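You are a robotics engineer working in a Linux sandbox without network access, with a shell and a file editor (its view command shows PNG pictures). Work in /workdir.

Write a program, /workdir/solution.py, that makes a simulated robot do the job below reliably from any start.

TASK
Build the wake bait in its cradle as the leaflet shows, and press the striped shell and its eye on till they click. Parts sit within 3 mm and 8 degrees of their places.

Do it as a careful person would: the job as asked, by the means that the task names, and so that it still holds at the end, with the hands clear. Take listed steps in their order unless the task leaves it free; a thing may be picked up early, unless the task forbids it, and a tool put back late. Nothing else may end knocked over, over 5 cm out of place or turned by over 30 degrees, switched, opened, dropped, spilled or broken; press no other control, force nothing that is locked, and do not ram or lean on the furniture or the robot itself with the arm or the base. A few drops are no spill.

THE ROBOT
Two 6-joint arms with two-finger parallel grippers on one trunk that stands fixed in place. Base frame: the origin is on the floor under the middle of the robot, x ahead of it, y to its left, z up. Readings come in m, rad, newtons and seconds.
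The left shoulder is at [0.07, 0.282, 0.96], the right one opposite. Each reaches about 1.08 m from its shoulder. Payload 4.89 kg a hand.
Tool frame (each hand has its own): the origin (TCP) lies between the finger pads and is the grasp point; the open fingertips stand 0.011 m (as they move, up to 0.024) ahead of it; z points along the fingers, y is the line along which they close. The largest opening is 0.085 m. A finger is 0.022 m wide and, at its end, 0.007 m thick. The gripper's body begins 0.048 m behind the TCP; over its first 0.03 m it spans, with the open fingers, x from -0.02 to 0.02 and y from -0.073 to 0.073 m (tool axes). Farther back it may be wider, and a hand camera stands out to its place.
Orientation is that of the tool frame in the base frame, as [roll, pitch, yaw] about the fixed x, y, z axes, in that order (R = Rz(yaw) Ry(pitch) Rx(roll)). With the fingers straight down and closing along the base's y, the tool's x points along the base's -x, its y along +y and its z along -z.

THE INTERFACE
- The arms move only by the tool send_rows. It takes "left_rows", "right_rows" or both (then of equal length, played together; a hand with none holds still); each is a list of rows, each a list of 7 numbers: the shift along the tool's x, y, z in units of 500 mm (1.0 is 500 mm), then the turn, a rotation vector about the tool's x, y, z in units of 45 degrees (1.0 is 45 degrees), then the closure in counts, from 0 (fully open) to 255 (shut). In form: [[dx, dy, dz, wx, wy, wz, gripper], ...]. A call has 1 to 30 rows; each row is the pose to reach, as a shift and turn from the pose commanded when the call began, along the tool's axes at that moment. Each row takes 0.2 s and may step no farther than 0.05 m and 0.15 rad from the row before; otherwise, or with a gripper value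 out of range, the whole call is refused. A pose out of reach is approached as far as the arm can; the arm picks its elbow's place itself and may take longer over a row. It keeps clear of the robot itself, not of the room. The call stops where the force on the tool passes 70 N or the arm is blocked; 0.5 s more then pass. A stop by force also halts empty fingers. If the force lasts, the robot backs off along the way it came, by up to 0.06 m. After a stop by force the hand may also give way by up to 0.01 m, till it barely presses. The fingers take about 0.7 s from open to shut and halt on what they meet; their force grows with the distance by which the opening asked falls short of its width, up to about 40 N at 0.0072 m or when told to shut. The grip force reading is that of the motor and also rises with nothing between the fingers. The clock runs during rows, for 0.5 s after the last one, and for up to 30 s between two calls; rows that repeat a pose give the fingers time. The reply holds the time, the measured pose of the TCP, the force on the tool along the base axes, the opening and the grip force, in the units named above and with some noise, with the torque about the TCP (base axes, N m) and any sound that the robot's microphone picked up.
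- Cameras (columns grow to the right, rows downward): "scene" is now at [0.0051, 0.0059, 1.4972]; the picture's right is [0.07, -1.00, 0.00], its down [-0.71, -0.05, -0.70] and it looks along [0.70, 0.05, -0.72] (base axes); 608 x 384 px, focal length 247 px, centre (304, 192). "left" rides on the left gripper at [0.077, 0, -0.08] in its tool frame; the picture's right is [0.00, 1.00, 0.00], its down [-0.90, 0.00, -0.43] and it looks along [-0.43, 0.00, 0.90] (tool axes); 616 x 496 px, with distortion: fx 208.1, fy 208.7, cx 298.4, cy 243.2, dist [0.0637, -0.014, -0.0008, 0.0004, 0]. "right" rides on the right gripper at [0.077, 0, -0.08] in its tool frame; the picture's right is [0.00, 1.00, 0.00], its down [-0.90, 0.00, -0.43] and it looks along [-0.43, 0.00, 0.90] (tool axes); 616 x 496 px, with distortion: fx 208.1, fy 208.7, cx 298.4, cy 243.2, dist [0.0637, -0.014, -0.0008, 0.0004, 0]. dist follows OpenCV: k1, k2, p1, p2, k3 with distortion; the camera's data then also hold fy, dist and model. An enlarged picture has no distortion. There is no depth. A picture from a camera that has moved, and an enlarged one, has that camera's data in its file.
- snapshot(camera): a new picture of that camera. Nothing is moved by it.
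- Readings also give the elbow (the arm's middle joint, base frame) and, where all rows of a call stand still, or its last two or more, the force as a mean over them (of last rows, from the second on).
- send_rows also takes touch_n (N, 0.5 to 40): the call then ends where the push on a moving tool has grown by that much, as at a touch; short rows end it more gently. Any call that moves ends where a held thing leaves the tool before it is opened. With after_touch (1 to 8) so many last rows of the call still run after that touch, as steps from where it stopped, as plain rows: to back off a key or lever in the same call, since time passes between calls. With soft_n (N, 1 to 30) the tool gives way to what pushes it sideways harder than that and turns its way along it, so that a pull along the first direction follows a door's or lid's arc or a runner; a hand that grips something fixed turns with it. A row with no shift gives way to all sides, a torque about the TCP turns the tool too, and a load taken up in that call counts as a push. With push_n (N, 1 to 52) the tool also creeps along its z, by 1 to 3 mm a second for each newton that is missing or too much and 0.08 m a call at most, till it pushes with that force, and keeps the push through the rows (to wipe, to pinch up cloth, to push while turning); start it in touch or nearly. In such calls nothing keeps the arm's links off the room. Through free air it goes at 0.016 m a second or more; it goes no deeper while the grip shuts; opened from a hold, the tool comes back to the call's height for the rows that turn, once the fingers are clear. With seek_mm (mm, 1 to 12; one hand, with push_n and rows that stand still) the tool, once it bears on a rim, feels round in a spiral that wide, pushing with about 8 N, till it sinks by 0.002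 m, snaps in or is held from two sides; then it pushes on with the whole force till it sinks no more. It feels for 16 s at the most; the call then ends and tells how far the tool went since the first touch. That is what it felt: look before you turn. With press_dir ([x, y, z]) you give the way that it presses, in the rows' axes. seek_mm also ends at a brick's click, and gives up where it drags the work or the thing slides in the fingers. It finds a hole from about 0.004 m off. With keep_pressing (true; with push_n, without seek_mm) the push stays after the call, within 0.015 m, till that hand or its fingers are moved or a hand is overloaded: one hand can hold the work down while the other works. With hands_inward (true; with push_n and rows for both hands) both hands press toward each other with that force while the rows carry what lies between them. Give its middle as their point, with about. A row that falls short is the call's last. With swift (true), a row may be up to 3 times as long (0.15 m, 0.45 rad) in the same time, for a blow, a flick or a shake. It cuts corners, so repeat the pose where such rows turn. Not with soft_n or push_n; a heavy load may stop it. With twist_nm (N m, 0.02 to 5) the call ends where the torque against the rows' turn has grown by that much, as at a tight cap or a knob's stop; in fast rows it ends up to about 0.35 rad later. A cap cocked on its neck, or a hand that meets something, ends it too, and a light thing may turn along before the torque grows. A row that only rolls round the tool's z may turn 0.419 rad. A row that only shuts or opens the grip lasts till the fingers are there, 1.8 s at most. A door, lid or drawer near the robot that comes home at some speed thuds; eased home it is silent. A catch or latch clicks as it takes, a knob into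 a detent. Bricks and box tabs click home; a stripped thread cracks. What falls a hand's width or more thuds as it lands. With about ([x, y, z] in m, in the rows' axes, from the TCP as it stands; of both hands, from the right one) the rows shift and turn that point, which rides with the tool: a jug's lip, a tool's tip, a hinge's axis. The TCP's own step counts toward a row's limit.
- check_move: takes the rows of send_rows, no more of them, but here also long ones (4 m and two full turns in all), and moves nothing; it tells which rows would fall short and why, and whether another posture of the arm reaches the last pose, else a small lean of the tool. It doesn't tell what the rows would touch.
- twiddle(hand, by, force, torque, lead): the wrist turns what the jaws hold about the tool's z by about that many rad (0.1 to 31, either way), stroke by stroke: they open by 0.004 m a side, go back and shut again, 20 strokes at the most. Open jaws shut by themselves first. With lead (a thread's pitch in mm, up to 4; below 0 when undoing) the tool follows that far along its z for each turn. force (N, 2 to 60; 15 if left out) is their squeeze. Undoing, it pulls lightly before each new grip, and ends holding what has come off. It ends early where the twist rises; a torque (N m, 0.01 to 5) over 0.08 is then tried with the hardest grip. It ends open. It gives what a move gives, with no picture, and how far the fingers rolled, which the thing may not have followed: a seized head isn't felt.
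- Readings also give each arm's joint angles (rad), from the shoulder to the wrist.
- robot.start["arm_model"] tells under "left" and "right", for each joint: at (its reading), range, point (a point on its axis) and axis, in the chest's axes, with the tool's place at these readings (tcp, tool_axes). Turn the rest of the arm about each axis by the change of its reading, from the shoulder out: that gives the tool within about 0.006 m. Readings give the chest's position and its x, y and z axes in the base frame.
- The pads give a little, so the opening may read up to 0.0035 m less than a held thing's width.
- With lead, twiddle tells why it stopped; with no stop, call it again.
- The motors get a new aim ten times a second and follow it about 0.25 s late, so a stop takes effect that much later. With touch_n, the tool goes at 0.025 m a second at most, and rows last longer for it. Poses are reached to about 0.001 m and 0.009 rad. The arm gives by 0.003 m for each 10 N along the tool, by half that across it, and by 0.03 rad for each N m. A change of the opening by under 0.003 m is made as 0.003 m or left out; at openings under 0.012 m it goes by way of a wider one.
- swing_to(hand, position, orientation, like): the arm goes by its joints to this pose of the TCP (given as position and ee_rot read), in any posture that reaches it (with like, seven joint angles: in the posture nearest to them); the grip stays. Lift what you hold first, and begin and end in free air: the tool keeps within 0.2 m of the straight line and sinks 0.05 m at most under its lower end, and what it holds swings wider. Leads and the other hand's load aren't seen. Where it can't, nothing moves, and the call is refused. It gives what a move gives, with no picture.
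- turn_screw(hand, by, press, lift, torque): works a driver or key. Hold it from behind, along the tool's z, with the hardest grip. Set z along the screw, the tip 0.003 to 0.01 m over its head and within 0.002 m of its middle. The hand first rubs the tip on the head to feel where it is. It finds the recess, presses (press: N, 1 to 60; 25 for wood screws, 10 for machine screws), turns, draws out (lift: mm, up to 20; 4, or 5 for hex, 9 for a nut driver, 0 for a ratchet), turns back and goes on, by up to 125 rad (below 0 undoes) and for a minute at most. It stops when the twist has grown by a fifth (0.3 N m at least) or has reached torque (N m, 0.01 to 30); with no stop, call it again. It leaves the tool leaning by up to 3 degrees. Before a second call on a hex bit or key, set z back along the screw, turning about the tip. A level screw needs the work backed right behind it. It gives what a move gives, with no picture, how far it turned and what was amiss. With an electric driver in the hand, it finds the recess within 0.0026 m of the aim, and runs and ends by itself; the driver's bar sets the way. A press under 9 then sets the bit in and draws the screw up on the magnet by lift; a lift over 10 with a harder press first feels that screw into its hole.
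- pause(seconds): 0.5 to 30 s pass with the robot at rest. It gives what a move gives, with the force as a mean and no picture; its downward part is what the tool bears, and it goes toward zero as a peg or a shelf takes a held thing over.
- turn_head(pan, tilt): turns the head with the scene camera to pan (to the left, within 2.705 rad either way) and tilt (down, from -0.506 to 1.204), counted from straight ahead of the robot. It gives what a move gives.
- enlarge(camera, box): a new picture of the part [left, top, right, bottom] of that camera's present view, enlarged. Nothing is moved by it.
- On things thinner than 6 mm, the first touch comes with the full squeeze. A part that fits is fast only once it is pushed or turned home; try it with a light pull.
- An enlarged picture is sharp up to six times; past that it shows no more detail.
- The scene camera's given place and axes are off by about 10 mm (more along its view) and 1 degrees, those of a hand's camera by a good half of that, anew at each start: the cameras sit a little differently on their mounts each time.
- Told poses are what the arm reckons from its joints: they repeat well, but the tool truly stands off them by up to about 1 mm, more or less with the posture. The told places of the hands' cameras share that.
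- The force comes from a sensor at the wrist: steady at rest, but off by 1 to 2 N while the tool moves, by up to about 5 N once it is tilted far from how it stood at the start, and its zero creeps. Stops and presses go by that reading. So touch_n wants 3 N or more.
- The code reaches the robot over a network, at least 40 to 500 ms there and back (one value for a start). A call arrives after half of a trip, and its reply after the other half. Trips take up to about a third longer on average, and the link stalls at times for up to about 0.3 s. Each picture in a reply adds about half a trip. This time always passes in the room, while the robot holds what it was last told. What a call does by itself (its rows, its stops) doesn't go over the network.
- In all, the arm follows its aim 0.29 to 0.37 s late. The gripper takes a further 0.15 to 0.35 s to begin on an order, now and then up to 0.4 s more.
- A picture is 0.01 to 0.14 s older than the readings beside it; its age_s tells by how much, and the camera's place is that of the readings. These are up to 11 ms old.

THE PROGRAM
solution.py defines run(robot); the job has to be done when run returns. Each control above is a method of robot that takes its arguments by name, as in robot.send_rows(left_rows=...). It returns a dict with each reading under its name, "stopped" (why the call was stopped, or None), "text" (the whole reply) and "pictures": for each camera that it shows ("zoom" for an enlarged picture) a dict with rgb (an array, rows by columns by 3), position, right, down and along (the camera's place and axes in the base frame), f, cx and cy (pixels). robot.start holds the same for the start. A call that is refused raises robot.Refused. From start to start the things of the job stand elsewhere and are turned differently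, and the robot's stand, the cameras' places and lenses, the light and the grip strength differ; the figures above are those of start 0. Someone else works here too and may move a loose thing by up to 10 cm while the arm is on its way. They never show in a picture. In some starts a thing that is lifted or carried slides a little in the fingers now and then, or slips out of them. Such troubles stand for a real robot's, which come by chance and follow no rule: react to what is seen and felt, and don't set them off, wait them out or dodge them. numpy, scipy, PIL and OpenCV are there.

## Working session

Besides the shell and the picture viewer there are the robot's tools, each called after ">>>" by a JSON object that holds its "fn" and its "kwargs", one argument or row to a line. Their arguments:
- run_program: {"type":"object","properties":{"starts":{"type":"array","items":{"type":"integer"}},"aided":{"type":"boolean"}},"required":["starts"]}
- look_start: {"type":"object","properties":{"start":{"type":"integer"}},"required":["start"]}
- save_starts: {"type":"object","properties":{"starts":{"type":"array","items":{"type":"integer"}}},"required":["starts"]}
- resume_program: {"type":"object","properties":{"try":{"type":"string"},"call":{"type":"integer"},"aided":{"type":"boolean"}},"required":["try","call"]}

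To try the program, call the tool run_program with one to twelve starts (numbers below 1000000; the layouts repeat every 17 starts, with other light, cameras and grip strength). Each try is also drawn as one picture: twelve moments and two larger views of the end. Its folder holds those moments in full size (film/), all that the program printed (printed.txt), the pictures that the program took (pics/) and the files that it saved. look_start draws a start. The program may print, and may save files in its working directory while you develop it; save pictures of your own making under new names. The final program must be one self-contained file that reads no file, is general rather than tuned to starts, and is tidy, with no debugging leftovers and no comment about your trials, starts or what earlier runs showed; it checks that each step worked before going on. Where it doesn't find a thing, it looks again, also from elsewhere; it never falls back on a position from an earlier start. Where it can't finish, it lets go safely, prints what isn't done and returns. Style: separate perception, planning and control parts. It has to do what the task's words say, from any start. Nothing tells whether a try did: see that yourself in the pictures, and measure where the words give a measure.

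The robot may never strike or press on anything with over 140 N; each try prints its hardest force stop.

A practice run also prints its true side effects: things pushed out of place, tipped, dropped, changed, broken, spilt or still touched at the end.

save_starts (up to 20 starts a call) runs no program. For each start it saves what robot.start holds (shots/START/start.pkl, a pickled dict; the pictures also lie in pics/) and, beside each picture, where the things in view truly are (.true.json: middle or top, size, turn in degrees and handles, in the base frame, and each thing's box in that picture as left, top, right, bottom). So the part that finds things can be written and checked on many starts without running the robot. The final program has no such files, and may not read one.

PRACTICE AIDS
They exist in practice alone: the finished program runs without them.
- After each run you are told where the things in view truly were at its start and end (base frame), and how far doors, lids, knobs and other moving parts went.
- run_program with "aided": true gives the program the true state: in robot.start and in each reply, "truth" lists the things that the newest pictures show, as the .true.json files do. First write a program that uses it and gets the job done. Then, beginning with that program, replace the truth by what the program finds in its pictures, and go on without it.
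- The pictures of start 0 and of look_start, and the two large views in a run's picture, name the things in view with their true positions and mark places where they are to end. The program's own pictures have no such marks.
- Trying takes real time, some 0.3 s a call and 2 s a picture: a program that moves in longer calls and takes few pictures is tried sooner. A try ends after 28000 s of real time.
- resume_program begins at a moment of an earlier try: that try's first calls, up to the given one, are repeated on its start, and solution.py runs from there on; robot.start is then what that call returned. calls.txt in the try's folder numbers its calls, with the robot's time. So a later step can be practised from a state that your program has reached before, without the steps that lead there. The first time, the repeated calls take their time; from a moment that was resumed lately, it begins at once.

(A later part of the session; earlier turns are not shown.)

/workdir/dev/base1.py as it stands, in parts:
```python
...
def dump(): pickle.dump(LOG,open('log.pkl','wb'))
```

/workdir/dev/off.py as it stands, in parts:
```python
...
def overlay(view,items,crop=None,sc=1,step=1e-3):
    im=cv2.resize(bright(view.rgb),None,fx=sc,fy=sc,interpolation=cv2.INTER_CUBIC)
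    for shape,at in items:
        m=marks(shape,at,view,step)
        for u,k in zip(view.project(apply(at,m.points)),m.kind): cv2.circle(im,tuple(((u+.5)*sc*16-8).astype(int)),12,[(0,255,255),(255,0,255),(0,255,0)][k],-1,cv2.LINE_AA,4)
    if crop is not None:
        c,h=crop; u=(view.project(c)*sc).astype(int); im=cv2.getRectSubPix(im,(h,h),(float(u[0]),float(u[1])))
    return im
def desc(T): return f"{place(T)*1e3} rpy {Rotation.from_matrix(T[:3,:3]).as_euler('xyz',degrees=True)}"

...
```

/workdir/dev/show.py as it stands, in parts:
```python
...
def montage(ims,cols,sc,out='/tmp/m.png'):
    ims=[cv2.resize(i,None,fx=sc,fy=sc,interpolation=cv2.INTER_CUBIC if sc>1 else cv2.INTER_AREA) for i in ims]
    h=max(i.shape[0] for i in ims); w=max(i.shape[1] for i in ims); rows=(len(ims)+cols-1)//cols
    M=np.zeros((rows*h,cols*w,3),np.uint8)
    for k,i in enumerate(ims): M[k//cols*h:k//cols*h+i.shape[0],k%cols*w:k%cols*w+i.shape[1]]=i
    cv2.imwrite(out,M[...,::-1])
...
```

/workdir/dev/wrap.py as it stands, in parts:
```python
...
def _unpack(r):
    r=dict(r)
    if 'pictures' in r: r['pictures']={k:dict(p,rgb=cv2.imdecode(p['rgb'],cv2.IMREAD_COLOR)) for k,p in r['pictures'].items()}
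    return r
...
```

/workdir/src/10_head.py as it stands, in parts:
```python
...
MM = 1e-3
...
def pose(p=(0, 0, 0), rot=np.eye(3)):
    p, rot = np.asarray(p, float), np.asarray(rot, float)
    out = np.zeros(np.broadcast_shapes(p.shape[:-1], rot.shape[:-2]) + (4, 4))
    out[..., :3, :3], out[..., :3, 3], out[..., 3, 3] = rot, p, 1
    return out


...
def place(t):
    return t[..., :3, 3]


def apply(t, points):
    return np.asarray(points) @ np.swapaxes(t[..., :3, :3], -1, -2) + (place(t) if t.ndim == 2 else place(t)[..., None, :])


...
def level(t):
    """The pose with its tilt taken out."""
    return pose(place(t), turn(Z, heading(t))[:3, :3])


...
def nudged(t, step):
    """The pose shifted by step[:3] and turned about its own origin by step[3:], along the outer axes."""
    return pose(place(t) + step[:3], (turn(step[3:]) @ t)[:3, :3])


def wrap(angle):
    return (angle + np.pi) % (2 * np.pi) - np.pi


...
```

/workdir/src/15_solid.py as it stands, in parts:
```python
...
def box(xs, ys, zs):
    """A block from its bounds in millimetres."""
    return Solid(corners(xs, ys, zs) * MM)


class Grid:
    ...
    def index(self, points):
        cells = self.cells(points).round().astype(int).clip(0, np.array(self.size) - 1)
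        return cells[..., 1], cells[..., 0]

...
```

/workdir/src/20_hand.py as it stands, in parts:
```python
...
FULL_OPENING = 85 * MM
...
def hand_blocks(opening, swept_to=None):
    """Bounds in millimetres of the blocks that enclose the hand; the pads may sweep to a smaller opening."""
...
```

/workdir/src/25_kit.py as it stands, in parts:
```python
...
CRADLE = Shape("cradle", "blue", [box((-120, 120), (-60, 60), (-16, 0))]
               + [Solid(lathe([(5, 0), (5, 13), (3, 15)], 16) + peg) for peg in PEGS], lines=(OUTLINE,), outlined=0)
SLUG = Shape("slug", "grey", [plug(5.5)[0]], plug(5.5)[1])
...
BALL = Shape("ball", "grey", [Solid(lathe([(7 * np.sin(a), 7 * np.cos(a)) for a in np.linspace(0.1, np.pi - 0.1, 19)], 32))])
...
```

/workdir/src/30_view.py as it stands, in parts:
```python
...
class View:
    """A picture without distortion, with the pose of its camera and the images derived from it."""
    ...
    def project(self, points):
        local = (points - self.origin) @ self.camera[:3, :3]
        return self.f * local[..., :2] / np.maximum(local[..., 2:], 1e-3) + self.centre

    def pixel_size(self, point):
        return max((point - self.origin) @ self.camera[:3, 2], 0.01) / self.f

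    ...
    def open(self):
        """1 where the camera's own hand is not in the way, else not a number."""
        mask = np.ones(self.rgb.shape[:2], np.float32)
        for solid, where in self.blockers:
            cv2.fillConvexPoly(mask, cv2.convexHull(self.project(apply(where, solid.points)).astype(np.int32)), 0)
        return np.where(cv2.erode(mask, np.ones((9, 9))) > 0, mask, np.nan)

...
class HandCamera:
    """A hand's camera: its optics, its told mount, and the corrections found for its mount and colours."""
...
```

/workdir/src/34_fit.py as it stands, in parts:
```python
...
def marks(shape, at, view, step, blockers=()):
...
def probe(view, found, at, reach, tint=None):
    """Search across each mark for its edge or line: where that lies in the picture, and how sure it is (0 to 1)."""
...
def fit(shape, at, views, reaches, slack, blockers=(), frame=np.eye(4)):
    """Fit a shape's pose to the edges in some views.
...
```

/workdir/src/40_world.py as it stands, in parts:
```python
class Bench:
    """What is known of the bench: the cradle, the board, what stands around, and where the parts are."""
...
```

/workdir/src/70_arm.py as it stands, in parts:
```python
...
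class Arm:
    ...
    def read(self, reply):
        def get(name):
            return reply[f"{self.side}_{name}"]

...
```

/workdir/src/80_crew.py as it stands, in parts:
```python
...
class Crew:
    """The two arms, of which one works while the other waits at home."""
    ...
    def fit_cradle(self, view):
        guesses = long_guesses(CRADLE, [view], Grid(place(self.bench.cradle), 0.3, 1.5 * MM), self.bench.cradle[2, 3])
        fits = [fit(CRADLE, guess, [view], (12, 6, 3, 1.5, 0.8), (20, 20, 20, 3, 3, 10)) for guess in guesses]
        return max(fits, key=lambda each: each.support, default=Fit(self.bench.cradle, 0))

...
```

```bash
cd /workdir; cat src/80_crew.py dev/y1.py dev/wrap.py dev/replay.py dev/show.py
```

```text
# ======================================================================================
# Control: both arms at the bench
# ======================================================================================

def slanted(azimuth, angle):
    """The direction that lies at an angle from straight up, toward an azimuth."""
    return np.array([np.sin(angle) * np.cos(azimuth), np.sin(angle) * np.sin(azimuth), np.cos(angle)])


class Crew:
    """The two arms, of which one works while the other waits at home."""

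    def __init__(self, robot):
        self.robot = robot
        self.arms = [Arm(robot, side) for side in ("left", "right")]
        self.bench = None

    def partner(self, arm):
        return self.arms[arm is self.arms[0]]

    def travel(self, arm, goal, load=np.zeros((1, 3)), alone=True):
        other = self.partner(arm)
        if alone:
            self.park(other)
        cloud = arm_cloud(other.kin, other.tool, other.opening)
        arm.follow(plan_path(arm.kin, arm.tool, goal, arm.opening, self.bench.terrain(), cloud, load))

    def park(self, arm):
        if distance(arm.tool, arm.home) > 0.02:
            self.travel(arm, arm.home, alone=False)

    def view(self, target, direction, reach, span, arm=None, yaw=None, bearing=0.12):
        """A picture of a point from about this direction and distance, by the arm that is best placed for it."""
        options = []
        for each in [arm] if arm else self.arms:
            tool, cost = plan_view(each.kin, each.camera.mount, each.kin.split(each.tool)[1] if yaw is None else yaw,
                                   target, direction, reach, self.bench.terrain(), bearing)
            cost += 0.8 * (distance(each.tool, each.home) < 0.02) + 2 * max(abs(target[1] - each.kin.base[1]) - 0.45, 0)
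            options.append((cost, tool, each))
        _, tool, arm = min(options, key=lambda option: option[0])
        if tool is None:
            raise Trouble("no camera can get a view there")
        self.travel(arm, tool)
        arm.jaws(FULL_OPENING)
        return arm.look(target, span)

    def sight_cradle(self):
        """The cradle's rough pose, from the head's camera."""
        rows, columns = self.robot.start["pictures"]["scene"]["rgb"].shape[:2]
        middle = [columns // 4, rows // 4, 3 * columns // 4, 3 * rows // 4]
        for pan, tilt in ((0, 0.75), (0.35, 0.75), (-0.35, 0.75), (0, 0.5), (0, 1.0)):
            self.robot.turn_head(pan=pan, tilt=tilt)
            view = View(self.robot.enlarge(camera="scene", box=middle)["pictures"]["zoom"])
            guesses = long_guesses(CRADLE, [view], Grid((0.8, 0), (0.5, 0.7), 3 * MM), USUAL_HEIGHT)
            fits = [fit(CRADLE, guess, [view], (16, 8, 4), (20, 20, 15, 1, 1, 10)) for guess in guesses]
            if fits and max(each.support for each in fits) > 0.4:
                return level(max(fits, key=lambda each: each.support).pose)
        raise Trouble("the cradle is not to be seen")

    def fit_cradle(self, view):
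        guesses = long_guesses(CRADLE, [view], Grid(place(self.bench.cradle), 0.3, 1.5 * MM), self.bench.cradle[2, 3])
        fits = [fit(CRADLE, guess, [view], (12, 6, 3, 1.5, 0.8), (20, 20, 20, 3, 3, 10)) for guess in guesses]
        return max(fits, key=lambda each: each.support, default=Fit(self.bench.cradle, 0))

    def feel_plate(self, arm):
        """The height of the cradle's plate, from a light touch with the shut fingertips."""
        tips = corners((-11 * MM, 11 * MM), (-7 * MM, 7 * MM), (tip_reach(0),))
        spots = self.bench.cradle @ pose(np.outer([0, -0.05, 0.05], X))
        tools = pairs(spots, pairs(tilts(((0.1, 8), (0.2, 8), (0.35, 8))), spins(12) @ DOWN @ shift(z=-tip_reach(0))))
        room = arm.kin.room(shift(z=0.05) @ tools)
        tool = tools[(angle_between(tools[:, :3, 2], -Z) + ramp(room, 0.02, 0.005) - 0.1 * room).argmin()]
        tool = shift(z=self.bench.cradle[2, 3] - apply(tool, tips)[:, 2].min()) @ tool
        arm.jaws(0)
        self.travel(arm, shift(z=0.045) @ tool)
        if not arm.feel(shift(z=0.008) @ tool, 3 * MM) and not arm.feel(shift(z=-0.015) @ tool, 0.8 * MM, 3):
            raise Trouble("the cradle's plate is not where it seems")
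        arm.look(place(arm.tool), 0.1)
        height = apply(arm.tool, tips)[:, 2].min()
        arm.rise(0.045)
        return height

    def calibrate(self):
        """Find the cradle exactly, and with it how each hand's camera sits and sees colours."""
        views, poses, mounts, heights = [], [], [], []
        for arm in self.arms:
            side = np.sign(arm.kin.base[1])
            self.bench.cradle = level(self.fit_cradle(self.view(place(self.bench.cradle), Z, 0.34, 0.5, arm)).pose)
            for azimuth, angle, yaw, bearing in ((0, 0, 0, 0.1), (3.1, 0.6, -0.6, 0.35), (1.9, 0.6, 1.0, 0.3),
                                                 (0, 0, 1.6, 0.0), (1.5, 0.4, 2.8, 0.3), (-2.3, 0.5, -1.6, 0.1)):
                view = self.view(place(self.bench.cradle), slanted(side * azimuth, angle), 0.25, 0.3, arm, side * yaw, bearing)
                found = self.fit_cradle(view)
                if found.support > 0.6:
                    views.append(view)
                    poses.append(found.pose)
                    mounts.append(place(inv(arm.reading) @ view.told))
            own = [i for i, view in enumerate(views) if view.lens is arm.camera]
            if len(own) < 4:
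                raise Trouble(f"the {arm.side} camera does not make out the cradle")
            arm.camera.told_mount[:3, 3] = np.mean([mounts[i] for i in own], 0)
            arm.camera.board_colour = board_colour([views[i] for i in own], poses[own[0]])
            self.bench.cradle, _ = calibrate(views, poses, np.mean(heights or [at[2, 3] for at in poses]))
            heights.append(self.feel_plate(arm))
        self.bench.cradle, scatter = calibrate(views, poses, np.mean(heights))
        print(f"cameras calibrated to {scatter / MM:.2f} mm", np.array(heights) * 1e3, len(views))

    def find_board(self):
        view = self.view(place(self.bench.cradle), Z, 0.42, 0.9, bearing=0.3)
        grid = Grid(place(self.bench.cradle), (0.42, 0.62), 3 * MM)
        self.bench.board = max(patches([view], "board", grid, self.bench.table + BOARD_HEIGHT, 0.02), key=lambda p: p[1] * p[2])

    def survey(self):
        at, length, width = self.bench.board
        views = []
        for i, along in enumerate(np.linspace(-0.52, 0.52, 5) * length * np.sign(at[1, 0])):
            for across in np.linspace(-0.42, 0.42, 3)[::(-1) ** i] * width:
                views.append(self.view(apply(at, [along, across, 0]), Z, 0.3, 0.48, bearing=0.12))
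        return views


def run(robot):
    robot=Tape(robot); out={}
    try:
        t0=time.process_time(); crew=Crew(robot)
        for a in crew.arms: a.follow(a.kin.between(a.tool,a.home,0.035,0.1))
        C=crew.sight_cradle(); crew.bench=b=Bench(C)
        _t=b.terrain(); b.terrain=lambda:_t
        crew.calibrate(); print('cradle',desc(b.cradle),[desc(a.camera.correction) for a in crew.arms])
        b.fixed=Bench(b.cradle).fixed; b.grid=Bench(b.cradle).grid; _t=Bench.terrain(b)
        crew.find_board(); print('board',desc(b.board[0]),b.board[1:])
        b.fixed[b.grid.footprint(corners((-.21,.21),(-.33,.33),(0,))+place(b.board[0]))]=b.table+0.03; b.fixed0=b.fixed.copy(); b.fixed[:]=np.maximum(b.fixed,b.table+CLUTTER_HEIGHT); _t=Bench.terrain(b); _t.see=False; V=crew.survey(); th={}
        for name,kw,r in robot.log:
            for t in r.get('truth',[]): th[(t['name'],tuple(t['centre']))]=t
        dump=lambda v:dict(rgb=v.rgb,f=v.f,cx=v.centre[0]+.5,cy=v.centre[1]+.5,told=v.told,lens=[a.camera for a in crew.arms].index(v.lens),tool=v.blockers[0][1])
        out=dict(tc=[t['centre'] for t in th.values() if 'cradle' in t['name']],survey=[dump(v) for v in V],truth=list(th.values()),cradle=b.cradle,board=b.board,lens=[(a.camera.correction,a.camera.board_colour) for a in crew.arms],close=[])
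        print('t',time.process_time()-t0,len(robot.log))
        at=b.board[0]; b.fixed[b.grid.footprint(corners((-.3,.3),(-.315,.31),(0,))+place(at))]=b.table+0.033; _t=Bench.terrain(b)
        for t in sorted(th.values(),key=lambda t:t['centre'][1]):
            if any(k in t['name'] for k in('slug','hanger','eye','lip')) or 'ball' in t['name'] and not any('ball' in c[0]['name'] for c in out['close']):
                c=np.array(t['centre'])
                try: out['close'].append((t,[dump(crew.view(c,slanted(az,an),0.2,0.11)) for az,an in((0,0.15),(2.2,0.55),(-2.2,0.55))]))
                except Trouble as e: print(t['name'],c,e)
        print('t',time.process_time()-t0,len(robot.log))
    except Exception: traceback.print_exc()
    pickle.dump(out,open('out.pkl','wb')); robot.save()
import pickle,copy,os,time,traceback,sys
np.set_printoptions(precision=2,suppress=True,linewidth=170)
def desc(T): return f"{place(T)*1e3} rpy {Rotation.from_matrix(T[:3,:3]).as_euler('xyz',degrees=True).round(1)}"
def _pack(r):
    r=dict(r)
    if 'pictures' in r: r['pictures']={k:dict(p,rgb=cv2.imencode('.png',p['rgb'],[cv2.IMWRITE_PNG_COMPRESSION,1])[1]) for k,p in r['pictures'].items()}
    return r
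def _unpack(r):
    r=dict(r)
    if 'pictures' in r: r['pictures']={k:dict(p,rgb=cv2.imdecode(p['rgb'],cv2.IMREAD_COLOR)) for k,p in r['pictures'].items()}
    return r
class EndOfTape(BaseException): pass
class Tape:
    """records all calls; optionally replays the first calls of an earlier tape"""
    def __init__(self,robot,path=None,upto=10**9):
        self.robot=robot; self.log=[]; self.old=[]; self.Refused=getattr(robot,'Refused',RuntimeError)
        if path:
            st,old=pickle.load(open(path,'rb')); self.start=_unpack(st); self.old=old[:upto]
        else: self.start=robot.start
        self.truth={}; self.last=self.start
    def __getattr__(self,name):
        def call(**kw):
            n=len(self.log)
            if n<len(self.old):
                if self.old[n][0]!=name: raise EndOfTape(f'call {n+1}: {name} but tape has {self.old[n][0]}')
                self.log.append(self.old[n]); r=_unpack(self.old[n][2])
            elif self.robot is None: raise EndOfTape('end')
            else:
                r=getattr(self.robot,name)(**kw); self.log.append((name,kw,_pack(r)))
            self.last=r
            return r
        return call
    def save(self): pickle.dump((_pack(self.start),self.log),open('tape.pkl','wb'))
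import sys,os,importlib.util
os.makedirs('/tmp/replay',exist_ok=True); os.chdir('/tmp/replay')
spec=importlib.util.spec_from_file_location('sol','/workdir/solution.py'); sol=importlib.util.module_from_spec(spec); sys.modules['sol']=sol; spec.loader.exec_module(sol)
try: sol.run(sol.Tape(None,f'/workdir/runs/{sys.argv[1]}/tape.pkl'))
except sol.EndOfTape as e: print('END OF TAPE',e)
import pickle,sys,cv2,numpy as np
def montage(ims,cols,sc,out='/tmp/m.png'):
    ims=[cv2.resize(i,None,fx=sc,fy=sc,interpolation=cv2.INTER_CUBIC if sc>1 else cv2.INTER_AREA) for i in ims]
    h=max(i.shape[0] for i in ims); w=max(i.shape[1] for i in ims); rows=(len(ims)+cols-1)//cols
    M=np.zeros((rows*h,cols*w,3),np.uint8)
    for k,i in enumerate(ims): M[k//cols*h:k//cols*h+i.shape[0],k%cols*w:k%cols*w+i.shape[1]]=i
    cv2.imwrite(out,M[...,::-1])
def bright(im,g=0.75): return (255*(im/255.)**g).astype(np.uint8)
if __name__=='__main__':
    L=pickle.load(open(sys.argv[1],'rb')); tags=sys.argv[4:]; ims=[]
    for i,l in enumerate(L):
        if l['tag'] in tags or str(i) in tags:
            im=bright(l['rgb']).copy(); cv2.putText(im,str(i),(5,25),0,0.8,(255,255,0),2); ims.append(im)
    montage(ims,int(sys.argv[2]),float(sys.argv[3]))
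```

```bash
cd /workdir; cat dev/x0.py dev/off.py dev/build.py; ls runs | tr '\n' ' '; ls runs/024_start0; cat runs/024_start13/printed.txt; cat runs/024_start0/printed.txt
```

```text
import pickle,base64,zlib
np.set_printoptions(precision=2,suppress=True,linewidth=170)
LOG=[]
def desc(T): return f"{place(T)*1e3} rpy {Rotation.from_matrix(T[:3,:3]).as_euler('xyz',degrees=True)}"
def shot(arm,tag,target,span):
    v=arm.look(target,span); v.tool=arm.tool
    LOG.append(dict(rgb=v.rgb,f=v.f,cx=v.centre[0]+.5,cy=v.centre[1]+.5,camera=v.camera,tool=v.tool,w=arm.opening,tag=tag,hand=arm.side))
    return v
def save(**kw):
    pickle.dump(LOG,open('log.pkl','wb')); pickle.dump(kw,open('state.pkl','wb'))
def aim(arm,target,dist,yaw,lean,off,side=0):
    R=tool_turn(yaw,lean); a=0.445+off
    T=pose(target-R[:3,:3]@(unit([-np.sin(a),side,np.cos(a)])*dist+place(arm.camera.mount)),R[:3,:3])
    if arm.kin.room(T)<0.003: print('no reach',arm.side,target,yaw,lean); return False
    s=arm.glide(T,rest=2)
    if s: print(s)
    return True
def truth(arm):
    r=arm.robot.snapshot(camera=arm.side)
    return r.get('truth')
def show_truth(arm,*names):
    for t in truth(arm):
        if any(n in t['name'] for n in names): print('   truth',t['name'],t['centre'],t.get('yaw'),t.get('tilt'),t.get('foot_top_z'),{k:v for k,v in t.items() if k not in('name','centre','yaw','tilt','foot_top_z','size','box')})
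def tell(arm,what):
    r=arm.reply; print(what,desc(arm.tool),'F',arm.force,'w %.1f'%(arm.opening*1e3),'g',r[arm.side+'_finger_force'],'|',[l for l in r['text'].split('\n') if not l.startswith(('left_','right_','clock','chest','head','left joints','right joints'))][:4],[k for k in r if 'sound' in k])
def park(a): a.glide(pose([0.42,0.45*(1 if a.side=='left' else -1),1.08])@DOWN)
def up(a,z=0.9):
    a.glide(shift(z=max(0,z-a.tool[2,3]))@a.tool)
def cal(a,C):
    s=1 if a.side=='left' else -1; V=[];P=[]
    for dist,yaw,lean,off in ((0.26,0,-0.1,-0.05),(0.2,0,-0.45,0.05),(0.24,s*1.4,-0.4,0.0),(0.22,s*1.4,0.0,-0.4),(0.22,s*2.6,0.15,-0.1),(0.24,-s*1.3,0.1,-0.1)):
        if aim(a,place(C),dist,yaw,lean,off):
            v=shot(a,'cradle',place(C),0.27); f=fit(CRADLE,C,[v],(12,6,3,1.5,0.8),(20,20,20,3,3,10)); V.append(v);P.append(f.pose); print(desc(f.pose),f.support)
    C,sc=calibrate(a.camera,V,P); print('cal',desc(C),sc,desc(inv(a.camera.told_mount)@a.camera.mount))
    return C
_play=Arm.play
def play(self,poses,**o):
    s=_play(self,poses,**o)
    e=inv(self.tool)@poses[-1]
    if not s and not o and (np.linalg.norm(place(e))>0.005 or np.linalg.norm(rotvec(e))>0.03): print('SHORT',desc(e),self.reply['text'][:300]); return 'short'
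    return s
Arm.play=play
def setup(robot,path='/workdir/dev/state1.pkl'):
    st=pickle.load(open(path,'rb')); now=robot.start; robot.start=st['start']
    L,R=Arm(robot,'left'),Arm(robot,'right'); L.camera.correction,R.camera.correction=inv(L.camera.told_mount)@st['mL'],inv(R.camera.told_mount)@st['mR']
    if 'left_position' not in now: now=robot.pause(seconds=0.5)
    for a in(L,R): a.read(now); a.closure=st.get('closure',{}).get(a.side,0)
    return L,R,st
def locate(a,shape,g,views,span,slack=(5,5,5,5,5,5),reaches=(4,2,1,0.6)):
    V=[shot(a,shape.name,place(g),span) for v in views if aim(a,place(g),*v)]
    f=fit(shape,g,V,reaches,slack); print('locate',shape.name,desc(f.pose),'%.2f'%f.support); return f.pose
def held(a,shape,g,span,slack=(2,1,2,2,4,2)):
    a.play([a.tool]*2); v=shot(a,'held '+shape.name,place(a.tool@g),span)
    f=fit(shape,v.tool@g,[v],(2,1,0.6),slack,frame=a.tool); h=inv(v.tool)@f.pose; print('held',shape.name,desc(h),'| was',desc(g),'%.2f'%f.support); return h
def goto(a,T,h=0.06):
    up(a,T[2,3]+h); a.glide(shift(z=max(h,a.tool[2,3]-T[2,3]))@T); 
def settle(a,T,n=3):
    for i in range(n):
        e=inv(T)@a.tool
        if np.linalg.norm(place(e))<0.0002 and np.linalg.norm(rotvec(e))<0.004: break
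        a.glide(T,rest=1)
    print('   settle',i,desc(inv(T)@a.tool))
def shell_now(a,S,at,others=()):
    v=shot(a,'shell',apply(S,at),0.11)
    f=fit(POCKETED,S,[v],(2,1,0.6),(2,2,1,2,1,1),others,frame=S); print('shell',desc(inv(S)@f.pose),'%.2f'%f.support); return f.pose
def insert(a,shape,P,grip,seat,S,width,yaws,wide=10,span=0.06,depth=-0.003,off=(0,0)):
    T=pose(place(P))@shift(z=grip+tip_reach(width))@tool_turn(yaws)
    a.jaws(width+wide*MM); goto(a,T); a.glide(shift(z=0.025)@T,step=0.02,rest=1); settle(a,shift(z=0.025)@T)
    v=shot(a,'last',place(P),0.06); f=fit(shape,P,[v],(2,1,0.6),(2,2,.3,.3,.3,5)); print('last look',desc(inv(P)@f.pose),f.support)
    a.glide(T,step=0.008,rest=2); tell(a,'at grasp'); a.jaws(width-0.005); tell(a,'shut')
    h=inv(a.tool)@P; a.glide(shift(z=0.04)@a.tool,step=0.02); h=held(a,shape,h,span)
    if seat is None: return h
    if shape in(SLUG,BALL):
        g=S@seat; g=pose(place(g),(S@turn(Z,np.pi/2 if shape is BALL else 0)@turn(Z,np.pi)@DOWN@h)[:3,:3]); seat=inv(S)@g
    T=S@seat@inv(h); goto(a,T); a.glide(shift(z=0.014)@T,rest=2); h=held(a,shape,h,span)
    S=shell_now(a,S,place(seat),[(shape.solids[0],a.tool@h)])
    T=shift(*off)@S@seat@inv(h); a.glide(shift(z=0.011)@T,step=0.005,rest=1); settle(a,shift(z=0.011)@T); f0=a.force
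    a.glide(shift(z=depth)@T,step=0.001,touch_n=4); tell(a,'touch'); print(desc(inv(S@seat)@a.tool@h),a.force-f0)
    a.jaws(width+0.004); up(a,0.87)
    S=shell_now(a,S,place(seat),[(shape.solids[0],S@seat)])
    v=shot(a,'placed',place(S@seat),0.06); f=fit(shape,S@seat,[v],(2,1,0.6),(.3,.3,3,1,1,5),frame=S); print('placed',desc(inv(S@seat)@f.pose),f.support)
    return S
def hanger_at(a,c,yaw,views):
    V=[shot(a,'hanger',c,0.08) for v in views if aim(a,c,*v)]
    F=[fit(HANGER,pose(c)@turn(Z,np.radians(yaw+k))@shift(-0.012),V,(3,1.5,0.8,0.5),(3,3,2,2,2,5)) for k in(0,180)]
    print([(desc(f.pose),f.support) for f in F]); return max(F,key=lambda f:f.support).pose
def home_in(a,goal,points,tilt=0.015):
    steps=np.array(list(itertools.product(range(-2,3),repeat=3)))
    def cost(T): return (((apply(T,points)-apply(goal,points))[...,:2]**2).sum(-1)).mean(-1)+(tilt*np.linalg.norm(rotvec(T@inv(goal)),axis=-1))**2
    for i in range(4):
        q=np.radians(0.5); rot=(turn((np.round(rotvec(goal@inv(a.tool))/q)+steps)*q)@a.tool)[:,:3,:3]
        want=apply(goal,points).mean(0)-rot@points.mean(0)
        T=pose(place(a.tool)+np.round((want-place(a.tool))/MM)*MM,rot); c=cost(T)
        if np.sqrt(cost(a.tool))<np.sqrt(c.min())+0.1*MM and abs(a.tool[2,3]-goal[2,3])<0.8*MM: break
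        a.play([T[c.argmin()]]*2)
    print('   home',i,(apply(a.tool,points)-apply(goal,points)).ravel()*1e3,np.degrees(rotvec(a.tool@inv(goal))))
import glob,pickle,sys,time
exec(''.join(open(f).read() for f in sorted(glob.glob('/workdir/src/*.py'))))
sys.path.insert(0,'/workdir/dev')
from show import montage,bright
np.set_printoptions(precision=3,suppress=True,linewidth=170)
def cams(start):
    d=pickle.load(open(f'/workdir/shots/{start%17}/start.pkl','rb')); c=np.array(d['chest position'])
    return {h:HandCamera(d['pictures'][h],pose(d['arm_model'][h]['tcp']+c,np.transpose(d['arm_model'][h]['tool_axes']))) for h in('left','right')}
def overlay(view,items,crop=None,sc=1,step=1e-3):
    im=cv2.resize(bright(view.rgb),None,fx=sc,fy=sc,interpolation=cv2.INTER_CUBIC)
    for shape,at in items:
        m=marks(shape,at,view,step)
        for u,k in zip(view.project(apply(at,m.points)),m.kind): cv2.circle(im,tuple(((u+.5)*sc*16-8).astype(int)),12,[(0,255,255),(255,0,255),(0,255,0)][k],-1,cv2.LINE_AA,4)
    if crop is not None:
        c,h=crop; u=(view.project(c)*sc).astype(int); im=cv2.getRectSubPix(im,(h,h),(float(u[0]),float(u[1])))
    return im
def desc(T): return f"{place(T)*1e3} rpy {Rotation.from_matrix(T[:3,:3]).as_euler('xyz',degrees=True)}"

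def loadlog(run):
    L=pickle.load(open(f'/workdir/runs/{run}/log.pkl','rb')); V=[]
    for l in L:
        c=l['camera']; v=View(dict(l,position=c[:3,3],right=c[:3,0],down=c[:3,1],along=c[:3,2]),np.eye(4),[(box(*b),l['tool']) for b in hand_blocks(l['w']) if b[2][1]>-80]); v.tool=l['tool']; v.tag=l['tag']; v.hand=l['hand']; v.w=l['w']; V.append(v)
    return V

import json
def truths(s):
    th={}
    for c in ('scene','right','left'):
        for t in json.load(open(f'/workdir/shots/{s%17}/pics/000_{c}.true.json'))['things']: th[(t['name'],tuple(t['centre']))]=t
    return list(th.values())
def kins(s):
    d=pickle.load(open(f'/workdir/shots/{s%17}/start.pkl','rb')); return {h:Kinematics(d['arm_model'][h],np.array(d['chest position'])) for h in('left','right')}
import sys,glob
src=''.join(open(f).read() for f in sorted(glob.glob('/workdir/src/*.py')))
extra=''.join('\n\n'+open(f).read() for f in sys.argv[1:])
open('/workdir/solution.py','w').write(src.rstrip('\n')+'\n'+extra)
002_start0 003_start0 004_start1 005_start1 006_start0 006_start15 006_start3 006_start5 006_start6 006_start8 007_start1 008_start1 009_start1 010_start1 011_start1 012_start1 013_start1 014_start1 014_start2 015_start1 016_start1 017_start1 018_start1 019_start1 020_start1 021_start8 022_start8 023_start8 024_start0 024_start10 024_start11 024_start13 024_start16 024_start2 024_start3 024_start5 024_start6 024_start7 calls.txt
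film
film.png
out.pkl
pics
printed.txt
solution.py
tape.pkl
cameras calibrated to 0.17 mm [763.46 764.95] 12
cradle [734.79  24.87 764.21] rpy [  0.   0. -90.] ['[ 25.98 -33.58  -4.43] rpy [-1.  -0.1  0.2]', '[ -1.5    9.79 -16.35] rpy [-0.4  0.2  0.4]']
board [794.28  21.1  748.21] rpy [ 0.   0.  89.7] (0.568207763671875, 0.34425283813476565)
t 4.363893636999999 82
t 6.474748556 139
cameras calibrated to 0.16 mm [765.07 764.49] 12
cradle [708.84 -49.22 764.78] rpy [ 0.  -0.   0.5] ['[16.59 -0.29 19.71] rpy [ 0.3 -1.1  0.3]', '[ -2.47  -1.58 -17.5 ] rpy [-0.4 -0.4  0.5]']
board [759.84  37.28 748.78] rpy [ 0.  0. 90.] (0.585, 0.40800000000000003)
t 4.288331713 82
t 6.5027411 147
```

```bash
cd /workdir; cat > dev/data.py <<'E'
exec(open('/workdir/dev/off.py').read())
class Lens:
    def __init__(s,c,b): s.correction,s.board_colour=c,b
def load(s):
    import os
    run=f'024_start{s}' if s!=8 else '023_start8'
    d=pickle.load(open(f'/workdir/runs/{run}/out.pkl','rb')); L=[Lens(*l) for l in d['lens']]
    def mk(l):
        c=l['told']; v=View(dict(l,position=c[:3,3],right=c[:3,0],down=c[:3,1],along=c[:3,2]),L[l['lens']],[(box(*b),l['tool']) for b in hand_blocks(FULL_OPENING) if b[2][1]>-80]); v.tool=l['tool']; v.side=l['lens']; return v
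    d['V']=[mk(l) for l in d['survey']]; d['C']=[(t,[mk(l) for l in ls]) for t,ls in d['close']]; d['L']=L
    return d
STARTS=[0,2,3,5,6,7,8,10,11,13,16]
E
cat > /tmp/a.py <<'E'
exec(open('/workdir/dev/data.py').read())
for s in STARTS:
    d=load(s); print(s,'cradle',place(d['cradle'])*1e3,np.array(d.get('tc',[[0]]))*1e3,[desc(l.correction) for l in d['L']])
    for t,V in d['C']:
        if 'ball' in t['name'] or 'slug' in t['name'] and not t.get('tilt'):
            f=fit(BALL if 'ball' in t['name'] else SLUG,pose(t['centre']),V,(4,2,1,0.6),(5,5,5,1,1,1)); print('    ',t['name'],[v.side for v in V],(place(f.pose)-t['centre'])*1e3,'%.2f'%f.support)
E
python3 /tmp/a.py
```

```text
0 cradle [708.837 -49.222 764.782] [[710. -50. 764.]] ['[16.587 -0.286 19.709] rpy [ 0.292 -1.11   0.3  ]', '[ -2.466  -1.576 -17.495] rpy [-0.365 -0.396  0.514]']
     rattle ball [0, 0, 0] [-0.029 -0.792  2.085] 0.17
     ballast slug [0, 0, 0] [-0.094  1.007  0.503] 0.09
     ballast slug [0, 0, 0] [-0.011  0.549 -0.172] 0.09
     ballast slug [0, 0, 0] [ 0.343 -0.145 -1.316] 0.21
2 cradle [785.858  24.174 765.111] [[786.  25. 764.]] ['[ 4.759 -1.156  3.921] rpy [ 0.044 -0.33   1.801]', '[-15.36   -5.74   24.339] rpy [-1.522  0.136  0.915]']
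     ballast slug [1, 1, 1] [-0.239  0.683 -0.32 ] 0.12
     ballast slug [0, 0, 0] [ 2.773  0.611 -1.477] 0.22
     ballast slug [0, 0, 0] [ 0.992 -0.678  0.705] 0.12
3 cradle [716.91   51.248 764.785] [[717.  52. 764.]] ['[9.526 6.039 0.862] rpy [-1.929  0.256  0.732]', '[ 9.787 -6.061 18.999] rpy [-0.046  0.391 -0.475]']
     rattle ball [1, 0, 0] [ 0.068  0.338 -1.743] 0.15
     ballast slug [0, 0, 0] [-0.166 -0.587  0.434] 0.10
     ballast slug [0, 0, 0] [-0.012  0.562 -0.392] 0.06
     ballast slug [0, 0, 0] [-1.057  1.031  0.29 ] 0.05
5 cradle [787.231  73.484 765.29 ] [[786.  75. 764.]] ['[-6.963 16.373  5.777] rpy [0.328 2.944 0.117]', '[ 2.174 10.55  27.403] rpy [ 0.583 -0.287  1.261]']
     ballast slug [0, 0, 0] [-0.576 -0.27  -0.895] 0.10
     ballast slug [0, 0, 0] [-0.267  0.31   0.607] 0.08
     ballast slug [0, 0, 0] [ 0.371  2.182 -1.948] 0.12
6 cradle [785.404  24.402 764.602] [[786.  25. 764.]] ['[ 12.514 -12.751  15.427] rpy [-0.741 -0.883  0.149]', '[ 2.501  6.126 -8.574] rpy [-0.233  0.612  0.913]']
     rattle ball [1, 0, 0] [-0.43  -0.621  0.733] 0.20
     ballast slug [0, 0, 0] [-0.566 -0.185 -2.366] 0.17
     ballast slug [0, 0, 0] [2.269 0.33  0.046] 0.19
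     ballast slug [0, 0, 0] [0.027 1.227 1.387] 0.17
7 cradle [735.443  24.642 764.713] [[736.  25. 764.]] ['[-3.011  3.162 -6.165] rpy [ 0.71   0.806 -0.329]', '[  6.736  -3.06  -13.95 ] rpy [-0.829 -0.355  0.311]']
     ballast slug [1, 1, 1] [-0.25  -1.389  1.673] 0.16
     ballast slug [1, 1, 1] [-0.001  2.364  0.629] 0.25
     ballast slug [0, 0, 0] [-0.513 -0.383 -0.334] 0.33
8 cradle [786.461 123.507 764.762] [[0.]] ['[ -5.115  -0.303 -15.873] rpy [ 1.612 -0.792 -0.432]', '[ 1.633 -5.519 -9.021] rpy [-0.602 -0.337  0.39 ]']
     rattle ball [0, 0, 0] [-0.36   0.901 -0.826] 0.08
     ballast slug [0, 0, 0] [-0.801  0.883 -0.988] 0.14
     ballast slug [0, 1, 0] [ 0.239  0.164 -0.269] 0.13
10 cradle [735.455  74.357 765.063] [[736.  75. 764.]] ['[ 1.98   1.083 -0.376] rpy [ 0.343 -0.338 -0.519]', '[-2.919 -2.763  0.033] rpy [-0.655  0.234  0.232]']
     ballast slug [0, 0, 0] [0.615 0.099 0.319] 0.24
     ballast slug [0, 0, 0] [0.014 0.542 0.869] 0.25
     ballast slug [0, 0, 0] [ 0.21   0.179 -0.48 ] 0.23
11 cradle [736.5    75.001 765.154] [[736.  75. 764.]] ['[-12.83   12.555 -10.805] rpy [-0.279  0.804  1.144]', '[-18.485  -8.418  -6.861] rpy [-0.783  0.373  0.098]']
     ballast slug [1, 1, 1] [-0.1   -0.151  0.672] 0.19
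     ballast slug [1, 1, 1] [ 0.62  -0.151 -1.286] 0.13
     ballast slug [0, 0, 0] [ 0.039 -0.537 -1.953] 0.15
13 cradle [734.785  24.874 764.208] [[736.  25. 764.]] ['[ 25.982 -33.58   -4.432] rpy [-1.034 -0.078  0.239]', '[ -1.496   9.795 -16.348] rpy [-0.356  0.176  0.432]']
     ballast slug [1, 1, 1] [ 0.817 -0.325  0.647] 0.38
     ballast slug [1, 1, 1] [ 0.205 -0.27  -0.137] 0.28
     ballast slug [0, 0, 0] [0.534 0.384 0.402] 0.00
16 cradle [835.836  25.116 764.524] [[836.  25. 764.]] ['[ 3.551 -2.706 -0.478] rpy [-0.415 -1.481 -0.227]', '[ 8.118 -4.996 -6.752] rpy [-0.034 -0.505  2.75 ]']
     ballast slug [1, 1, 1] [-0.862 -0.021  1.05 ] 0.18
     ballast slug [1, 1, 1] [ 1.036 -0.938 -1.477] 0.19
     ballast slug [1, 1, 1] [ 1.361  0.421 -1.126] 0.23
```

```bash
cd /workdir; cat > /tmp/a.py <<'E'
exec(open('/workdir/dev/data.py').read())
ims=[]
for s in (0,13,10):
    d=load(s)
    for t,V in d['C']:
        if 'slug' in t['name'] and not t.get('tilt'):
            ims+=[overlay(v,[(SLUG,pose(t['centre']))]) for v in V]; print(s,t,[v.f for v in V],[v.centre for v in V]); break
montage(ims,3,0.7)
E
python3 /tmp/a.py
```

```text
0 {'name': 'ballast slug', 'centre': [0.749, 0.242, 0.758], 'size': [0.011, 0.011, 0.018], 'yaw': -22.0, 'tilt': 0, 'foot_top_z': [0.749, 0.767]} [1051.1, 1046.3, 1051.1] [array([426.1, 637.8]), array([136.8, 657.4]), array([232.4, 674.2])]
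13 {'name': 'ballast slug', 'centre': [0.632, 0.01, 0.758], 'size': [0.011, 0.011, 0.018], 'yaw': -45.0, 'tilt': 0, 'foot_top_z': [0.749, 0.767]} [1037.0, 1041.7, 1083.2] [array([170.1, 658.5]), array([289.8, 658.7]), array([332.6, 582.4])]
10 {'name': 'ballast slug', 'centre': [0.667, 0.216, 0.758], 'size': [0.011, 0.011, 0.018], 'yaw': 163.0, 'tilt': 0, 'foot_top_z': [0.749, 0.767]} [1045.7, 1051.7, 1053.1] [array([146.6, 647.5]), array([431.2, 633.3]), array([158. , 623.6])]
```

View /tmp/m.png

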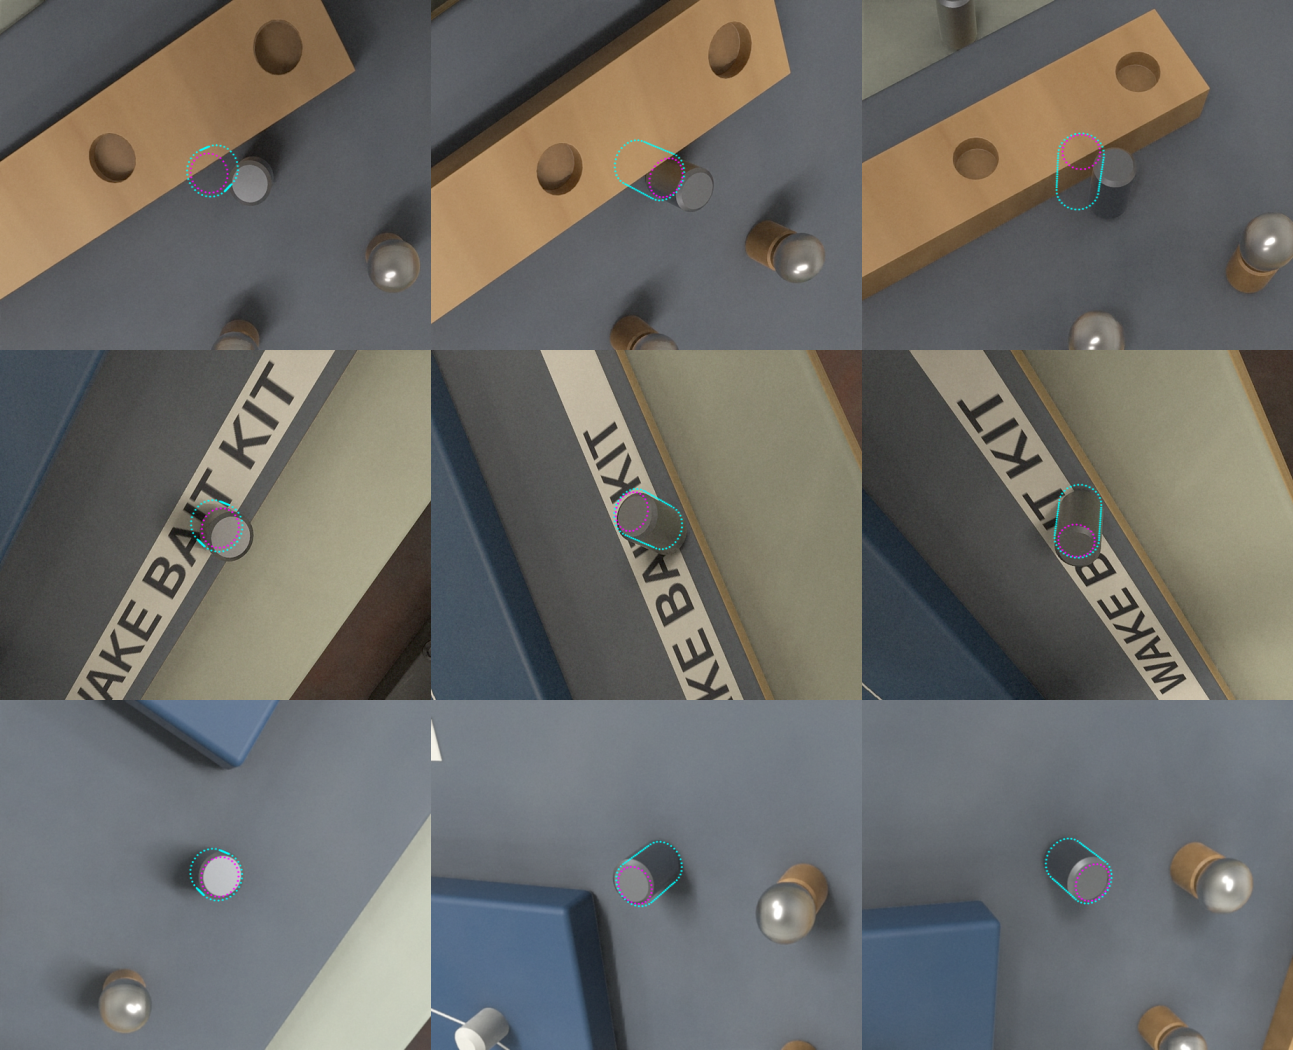

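```bash
cd /workdir; python3 - <<'E'
p='src/34_fit.py'; s=open(p).read()
i=s.index('def calibrate(')
s=s[:i]+'''def sighting(view, cradle):
    """The cradle's marks in a view, with the places in the picture where they were found."""
    found = marks(CRADLE, cradle, view, 2 * MM)
    edges, sure = probe(view, found, cradle, 0.8 * MM)
    return view, found.points[sure > 0.5], found.across[sure > 0.5], edges[sure > 0.5]


def calibrate(sightings, guess, felt_height=None):
    """Correct the hand cameras' mounts so that all sightings agree on the cradle, whose plate was felt at a height.

    Returns the cradle's pose and the scatter left.
    """
    lenses = list(dict.fromkeys(view.lens for view, *_ in sightings))

    def misses(change):
        at = nudged(guess, change[:6])
        for lens, step in zip(lenses, change[6:].reshape(-1, 6)):
            lens.correction = nudged(np.eye(4), step)
        out = [((view.project(apply(at, points)) - edges) * across).sum(1) * view.pixel_size(place(at)) / MM
               for view, points, across, edges in sightings]
        lift = (at[2, 3] - felt_height) / MM if felt_height else 0
        return np.concatenate(out + [change[6:] * 10, np.tile([*(100 * at[2, :2]), lift], 200)])

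    rough = least_squares(misses, np.zeros(6 + 6 * len(lenses)), x_scale=1e-3).x
    exact = least_squares(misses, rough, loss="soft_l1", f_scale=0.15, x_scale=1e-3).x
    return level(nudged(guess, exact[:6])), np.percentile(abs(misses(exact)), 90) * MM


'''
open(p,'w').write(s)
E
cat > dev/recal.py <<'E'
exec(open('/workdir/dev/data.py').read()); exec(open('/workdir/dev/wrap.py').read())
out={}
for s in STARTS:
    run=f'024_start{s}' if s!=8 else '023_start8'
    d=load(s); st,log=pickle.load(open(f'/workdir/runs/{run}/tape.pkl','rb')); st=_unpack(st)
    c=np.array(st['chest position']); cam={h:HandCamera(st['pictures'][h],pose(st['arm_model'][h]['tcp']+c,np.transpose(st['arm_model'][h]['tool_axes']))) for h in('left','right')}
    P=[(kw['camera'],_unpack(r)['pictures']['zoom']) for n,kw,r in log if n=='enlarge' and kw['camera']!='scene'][:16]
    crew=Crew.__new__(Crew); crew.bench=Bench(d['cradle']); S=[]; 
    for k,(h,p) in enumerate(P):
        if k%8 in(0,7): continue
        v=View(p,cam[h]); f=crew.fit_cradle(v)
        if f.support>0.6: S.append(sighting(v,f.pose))
        else: print('weak',k,f.support)
    C,sc=calibrate(S,d['cradle']); print(s,'free ',place(C)*1e3,'%.2f'%(sc*1e3),[desc(c.correction) for c in cam.values()], 'felt %.2f'%(d['cradle'][2,3]*1e3),d.get('tc'))
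    C,sc=calibrate(S,d['cradle'],d['cradle'][2,3]); print('   felt',place(C)*1e3,'%.2f'%(sc*1e3),[desc(c.correction) for c in cam.values()])
    out[s]=(C,[c.correction for c in cam.values()])
pickle.dump(out,open('/workdir/dev/recal.pkl','wb'))
E
python3 dev/recal.py
```

```text
0 free  [709.91 -49.59 766.25] 0.26 ['[5.16 0.65 9.45] rpy [ 0.4 -0.4  0.4]', '[ -3.92  -1.05 -11.55] rpy [-0.5  0.   0.6]'] felt 764.78 [[0.71, -0.05, 0.764]]
   felt [709.83 -49.55 765.21] 0.43 ['[ 4.38 -0.14 10.58] rpy [ 0.4 -0.3  0.5]', '[ -3.16  -2.55 -10.52] rpy [-0.7 -0.1  0.5]']
2 free  [785.64  24.17 765.67] 0.19 ['[ 1.7  -0.03  2.27] rpy [ 0.1 -0.   0.7]', '[-6.04 -2.68 11.75] rpy [-0.7 -0.3  0.2]'] felt 765.11 [[0.786, 0.025, 0.764]]
   felt [785.72  24.16 765.19] 0.21 ['[ 1.6  -0.47  2.61] rpy [ 0.1 -0.   0.7]', '[-6.08 -2.79 12.19] rpy [-0.7 -0.3  0.2]']
3 free  [716.55  51.25 765.54] 0.98 ['[ 4.85  4.89 -0.64] rpy [-0.3 -0.2 -0. ]', '[ 3.81 -3.56  8.76] rpy [-0.1  0.5 -0.4]'] felt 764.78 [[0.717, 0.052, 0.764]]
   felt [716.61  51.29 764.8 ] 0.91 ['[4.72 4.53 0.24] rpy [-0.3 -0.1 -0.1]', '[ 4.24 -3.6   9.57] rpy [-0.1  0.4 -0.5]']
5 free  [786.57  73.76 765.16] 0.63 ['[0.19 6.05 1.05] rpy [ 0.1  0.5 -0. ]', '[-0.12  1.49 12.84] rpy [-0.5  0.2  0.5]'] felt 765.29 [[0.786, 0.075, 0.764]]
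   felt [786.56  73.76 765.28] 0.63 ['[0.26 6.05 0.9 ] rpy [ 0.1  0.5 -0. ]', '[-0.09  1.46 12.71] rpy [-0.5  0.2  0.5]']
6 free  [785.08  24.52 765.34] 0.27 ['[ 2.97 -3.52  7.57] rpy [ 0.1  0.  -0. ]', '[ 1.3   3.24 -6.36] rpy [-0.3  0.4  0.4]'] felt 764.60 [[0.786, 0.025, 0.764]]
   felt [785.2   24.53 764.67] 0.29 ['[ 3.02 -3.93  8.11] rpy [ 0.1 -0.  -0. ]', '[ 1.22  3.02 -5.73] rpy [-0.3  0.5  0.5]']
7 free  [735.11  25.01 765.72] 0.31 ['[-1.63  0.75 -6.94] rpy [ 0.1  0.5 -0.1]', '[ 3.3   1.12 -8.7 ] rpy [-0.   0.   0.3]'] felt 764.71 [[0.736, 0.025, 0.764]]
   felt [735.23  24.89 764.81] 0.39 ['[-1.74  0.28 -6.11] rpy [ 0.1  0.5 -0.1]', '[ 3.2   0.92 -7.57] rpy [ 0.  -0.   0.4]']
8 free  [785.37 124.13 764.37] 0.54 ['[-1.27 -1.6  -7.88] rpy [ 0.2 -0.2 -0.3]', '[-0.99 -5.94 -7.86] rpy [-0.5  0.3 -0.2]'] felt 764.76 None
   felt [785.32 124.23 764.74] 0.54 ['[-1.24 -1.36 -8.21] rpy [ 0.2 -0.2 -0.2]', '[-1.11 -5.68 -8.24] rpy [-0.5  0.3 -0.1]']
10 free  [735.65  74.28 765.87] 0.24 ['[ 2.19  2.16 -0.91] rpy [ 0.5 -0.4 -0.5]', '[-1.89 -1.88 -0.65] rpy [-0.6  0.   0.2]'] felt 765.06 [[0.736, 0.075, 0.764]]
   felt [735.69  74.19 765.14] 0.28 ['[ 2.23  1.66 -0.23] rpy [ 0.4 -0.4 -0.5]', '[-1.95 -2.38  0.01] rpy [-0.6  0.   0.2]']
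11 free  [736.44  74.41 765.03] 0.29 ['[-3.07  3.55 -7.07] rpy [-0.5  0.2  0. ]', '[-7.33 -4.5  -3.57] rpy [-0.5 -0.2 -0.3]'] felt 765.15 [[0.736, 0.075, 0.764]]
   felt [736.42  74.41 765.15] 0.30 ['[-2.99  3.56 -7.21] rpy [-0.5  0.2  0. ]', '[-7.36 -4.47 -3.67] rpy [-0.5 -0.2 -0.3]']
13 free  [735.13  24.63 764.78] 0.26 ['[ 7.88 -9.   -0.95] rpy [0.1 0.  0.2]', '[-2.32  4.36 -9.56] rpy [-0.5  0.4  0.3]'] felt 764.21 [[0.736, 0.025, 0.764]]
   felt [735.22  24.65 764.26] 0.30 ['[ 7.62 -9.19 -0.46] rpy [0.1 0.1 0.2]', '[-2.48  4.18 -9.  ] rpy [-0.5  0.4  0.4]']
16 free  [835.25  25.54 766.48] 0.35 ['[-0.27  0.65 -2.21] rpy [ 0.1 -0.4 -0.1]', '[ 5.91 -1.36 -5.41] rpy [ 0.  -0.6  1.1]'] felt 764.52 [[0.836, 0.025, 0.764]]
   felt [835.23  25.33 764.68] 0.49 ['[ 1.3  -0.14 -0.88] rpy [ 0.1 -0.7 -0.3]', '[ 5.67 -2.24 -3.85] rpy [ 0.  -0.5  1. ]']
```

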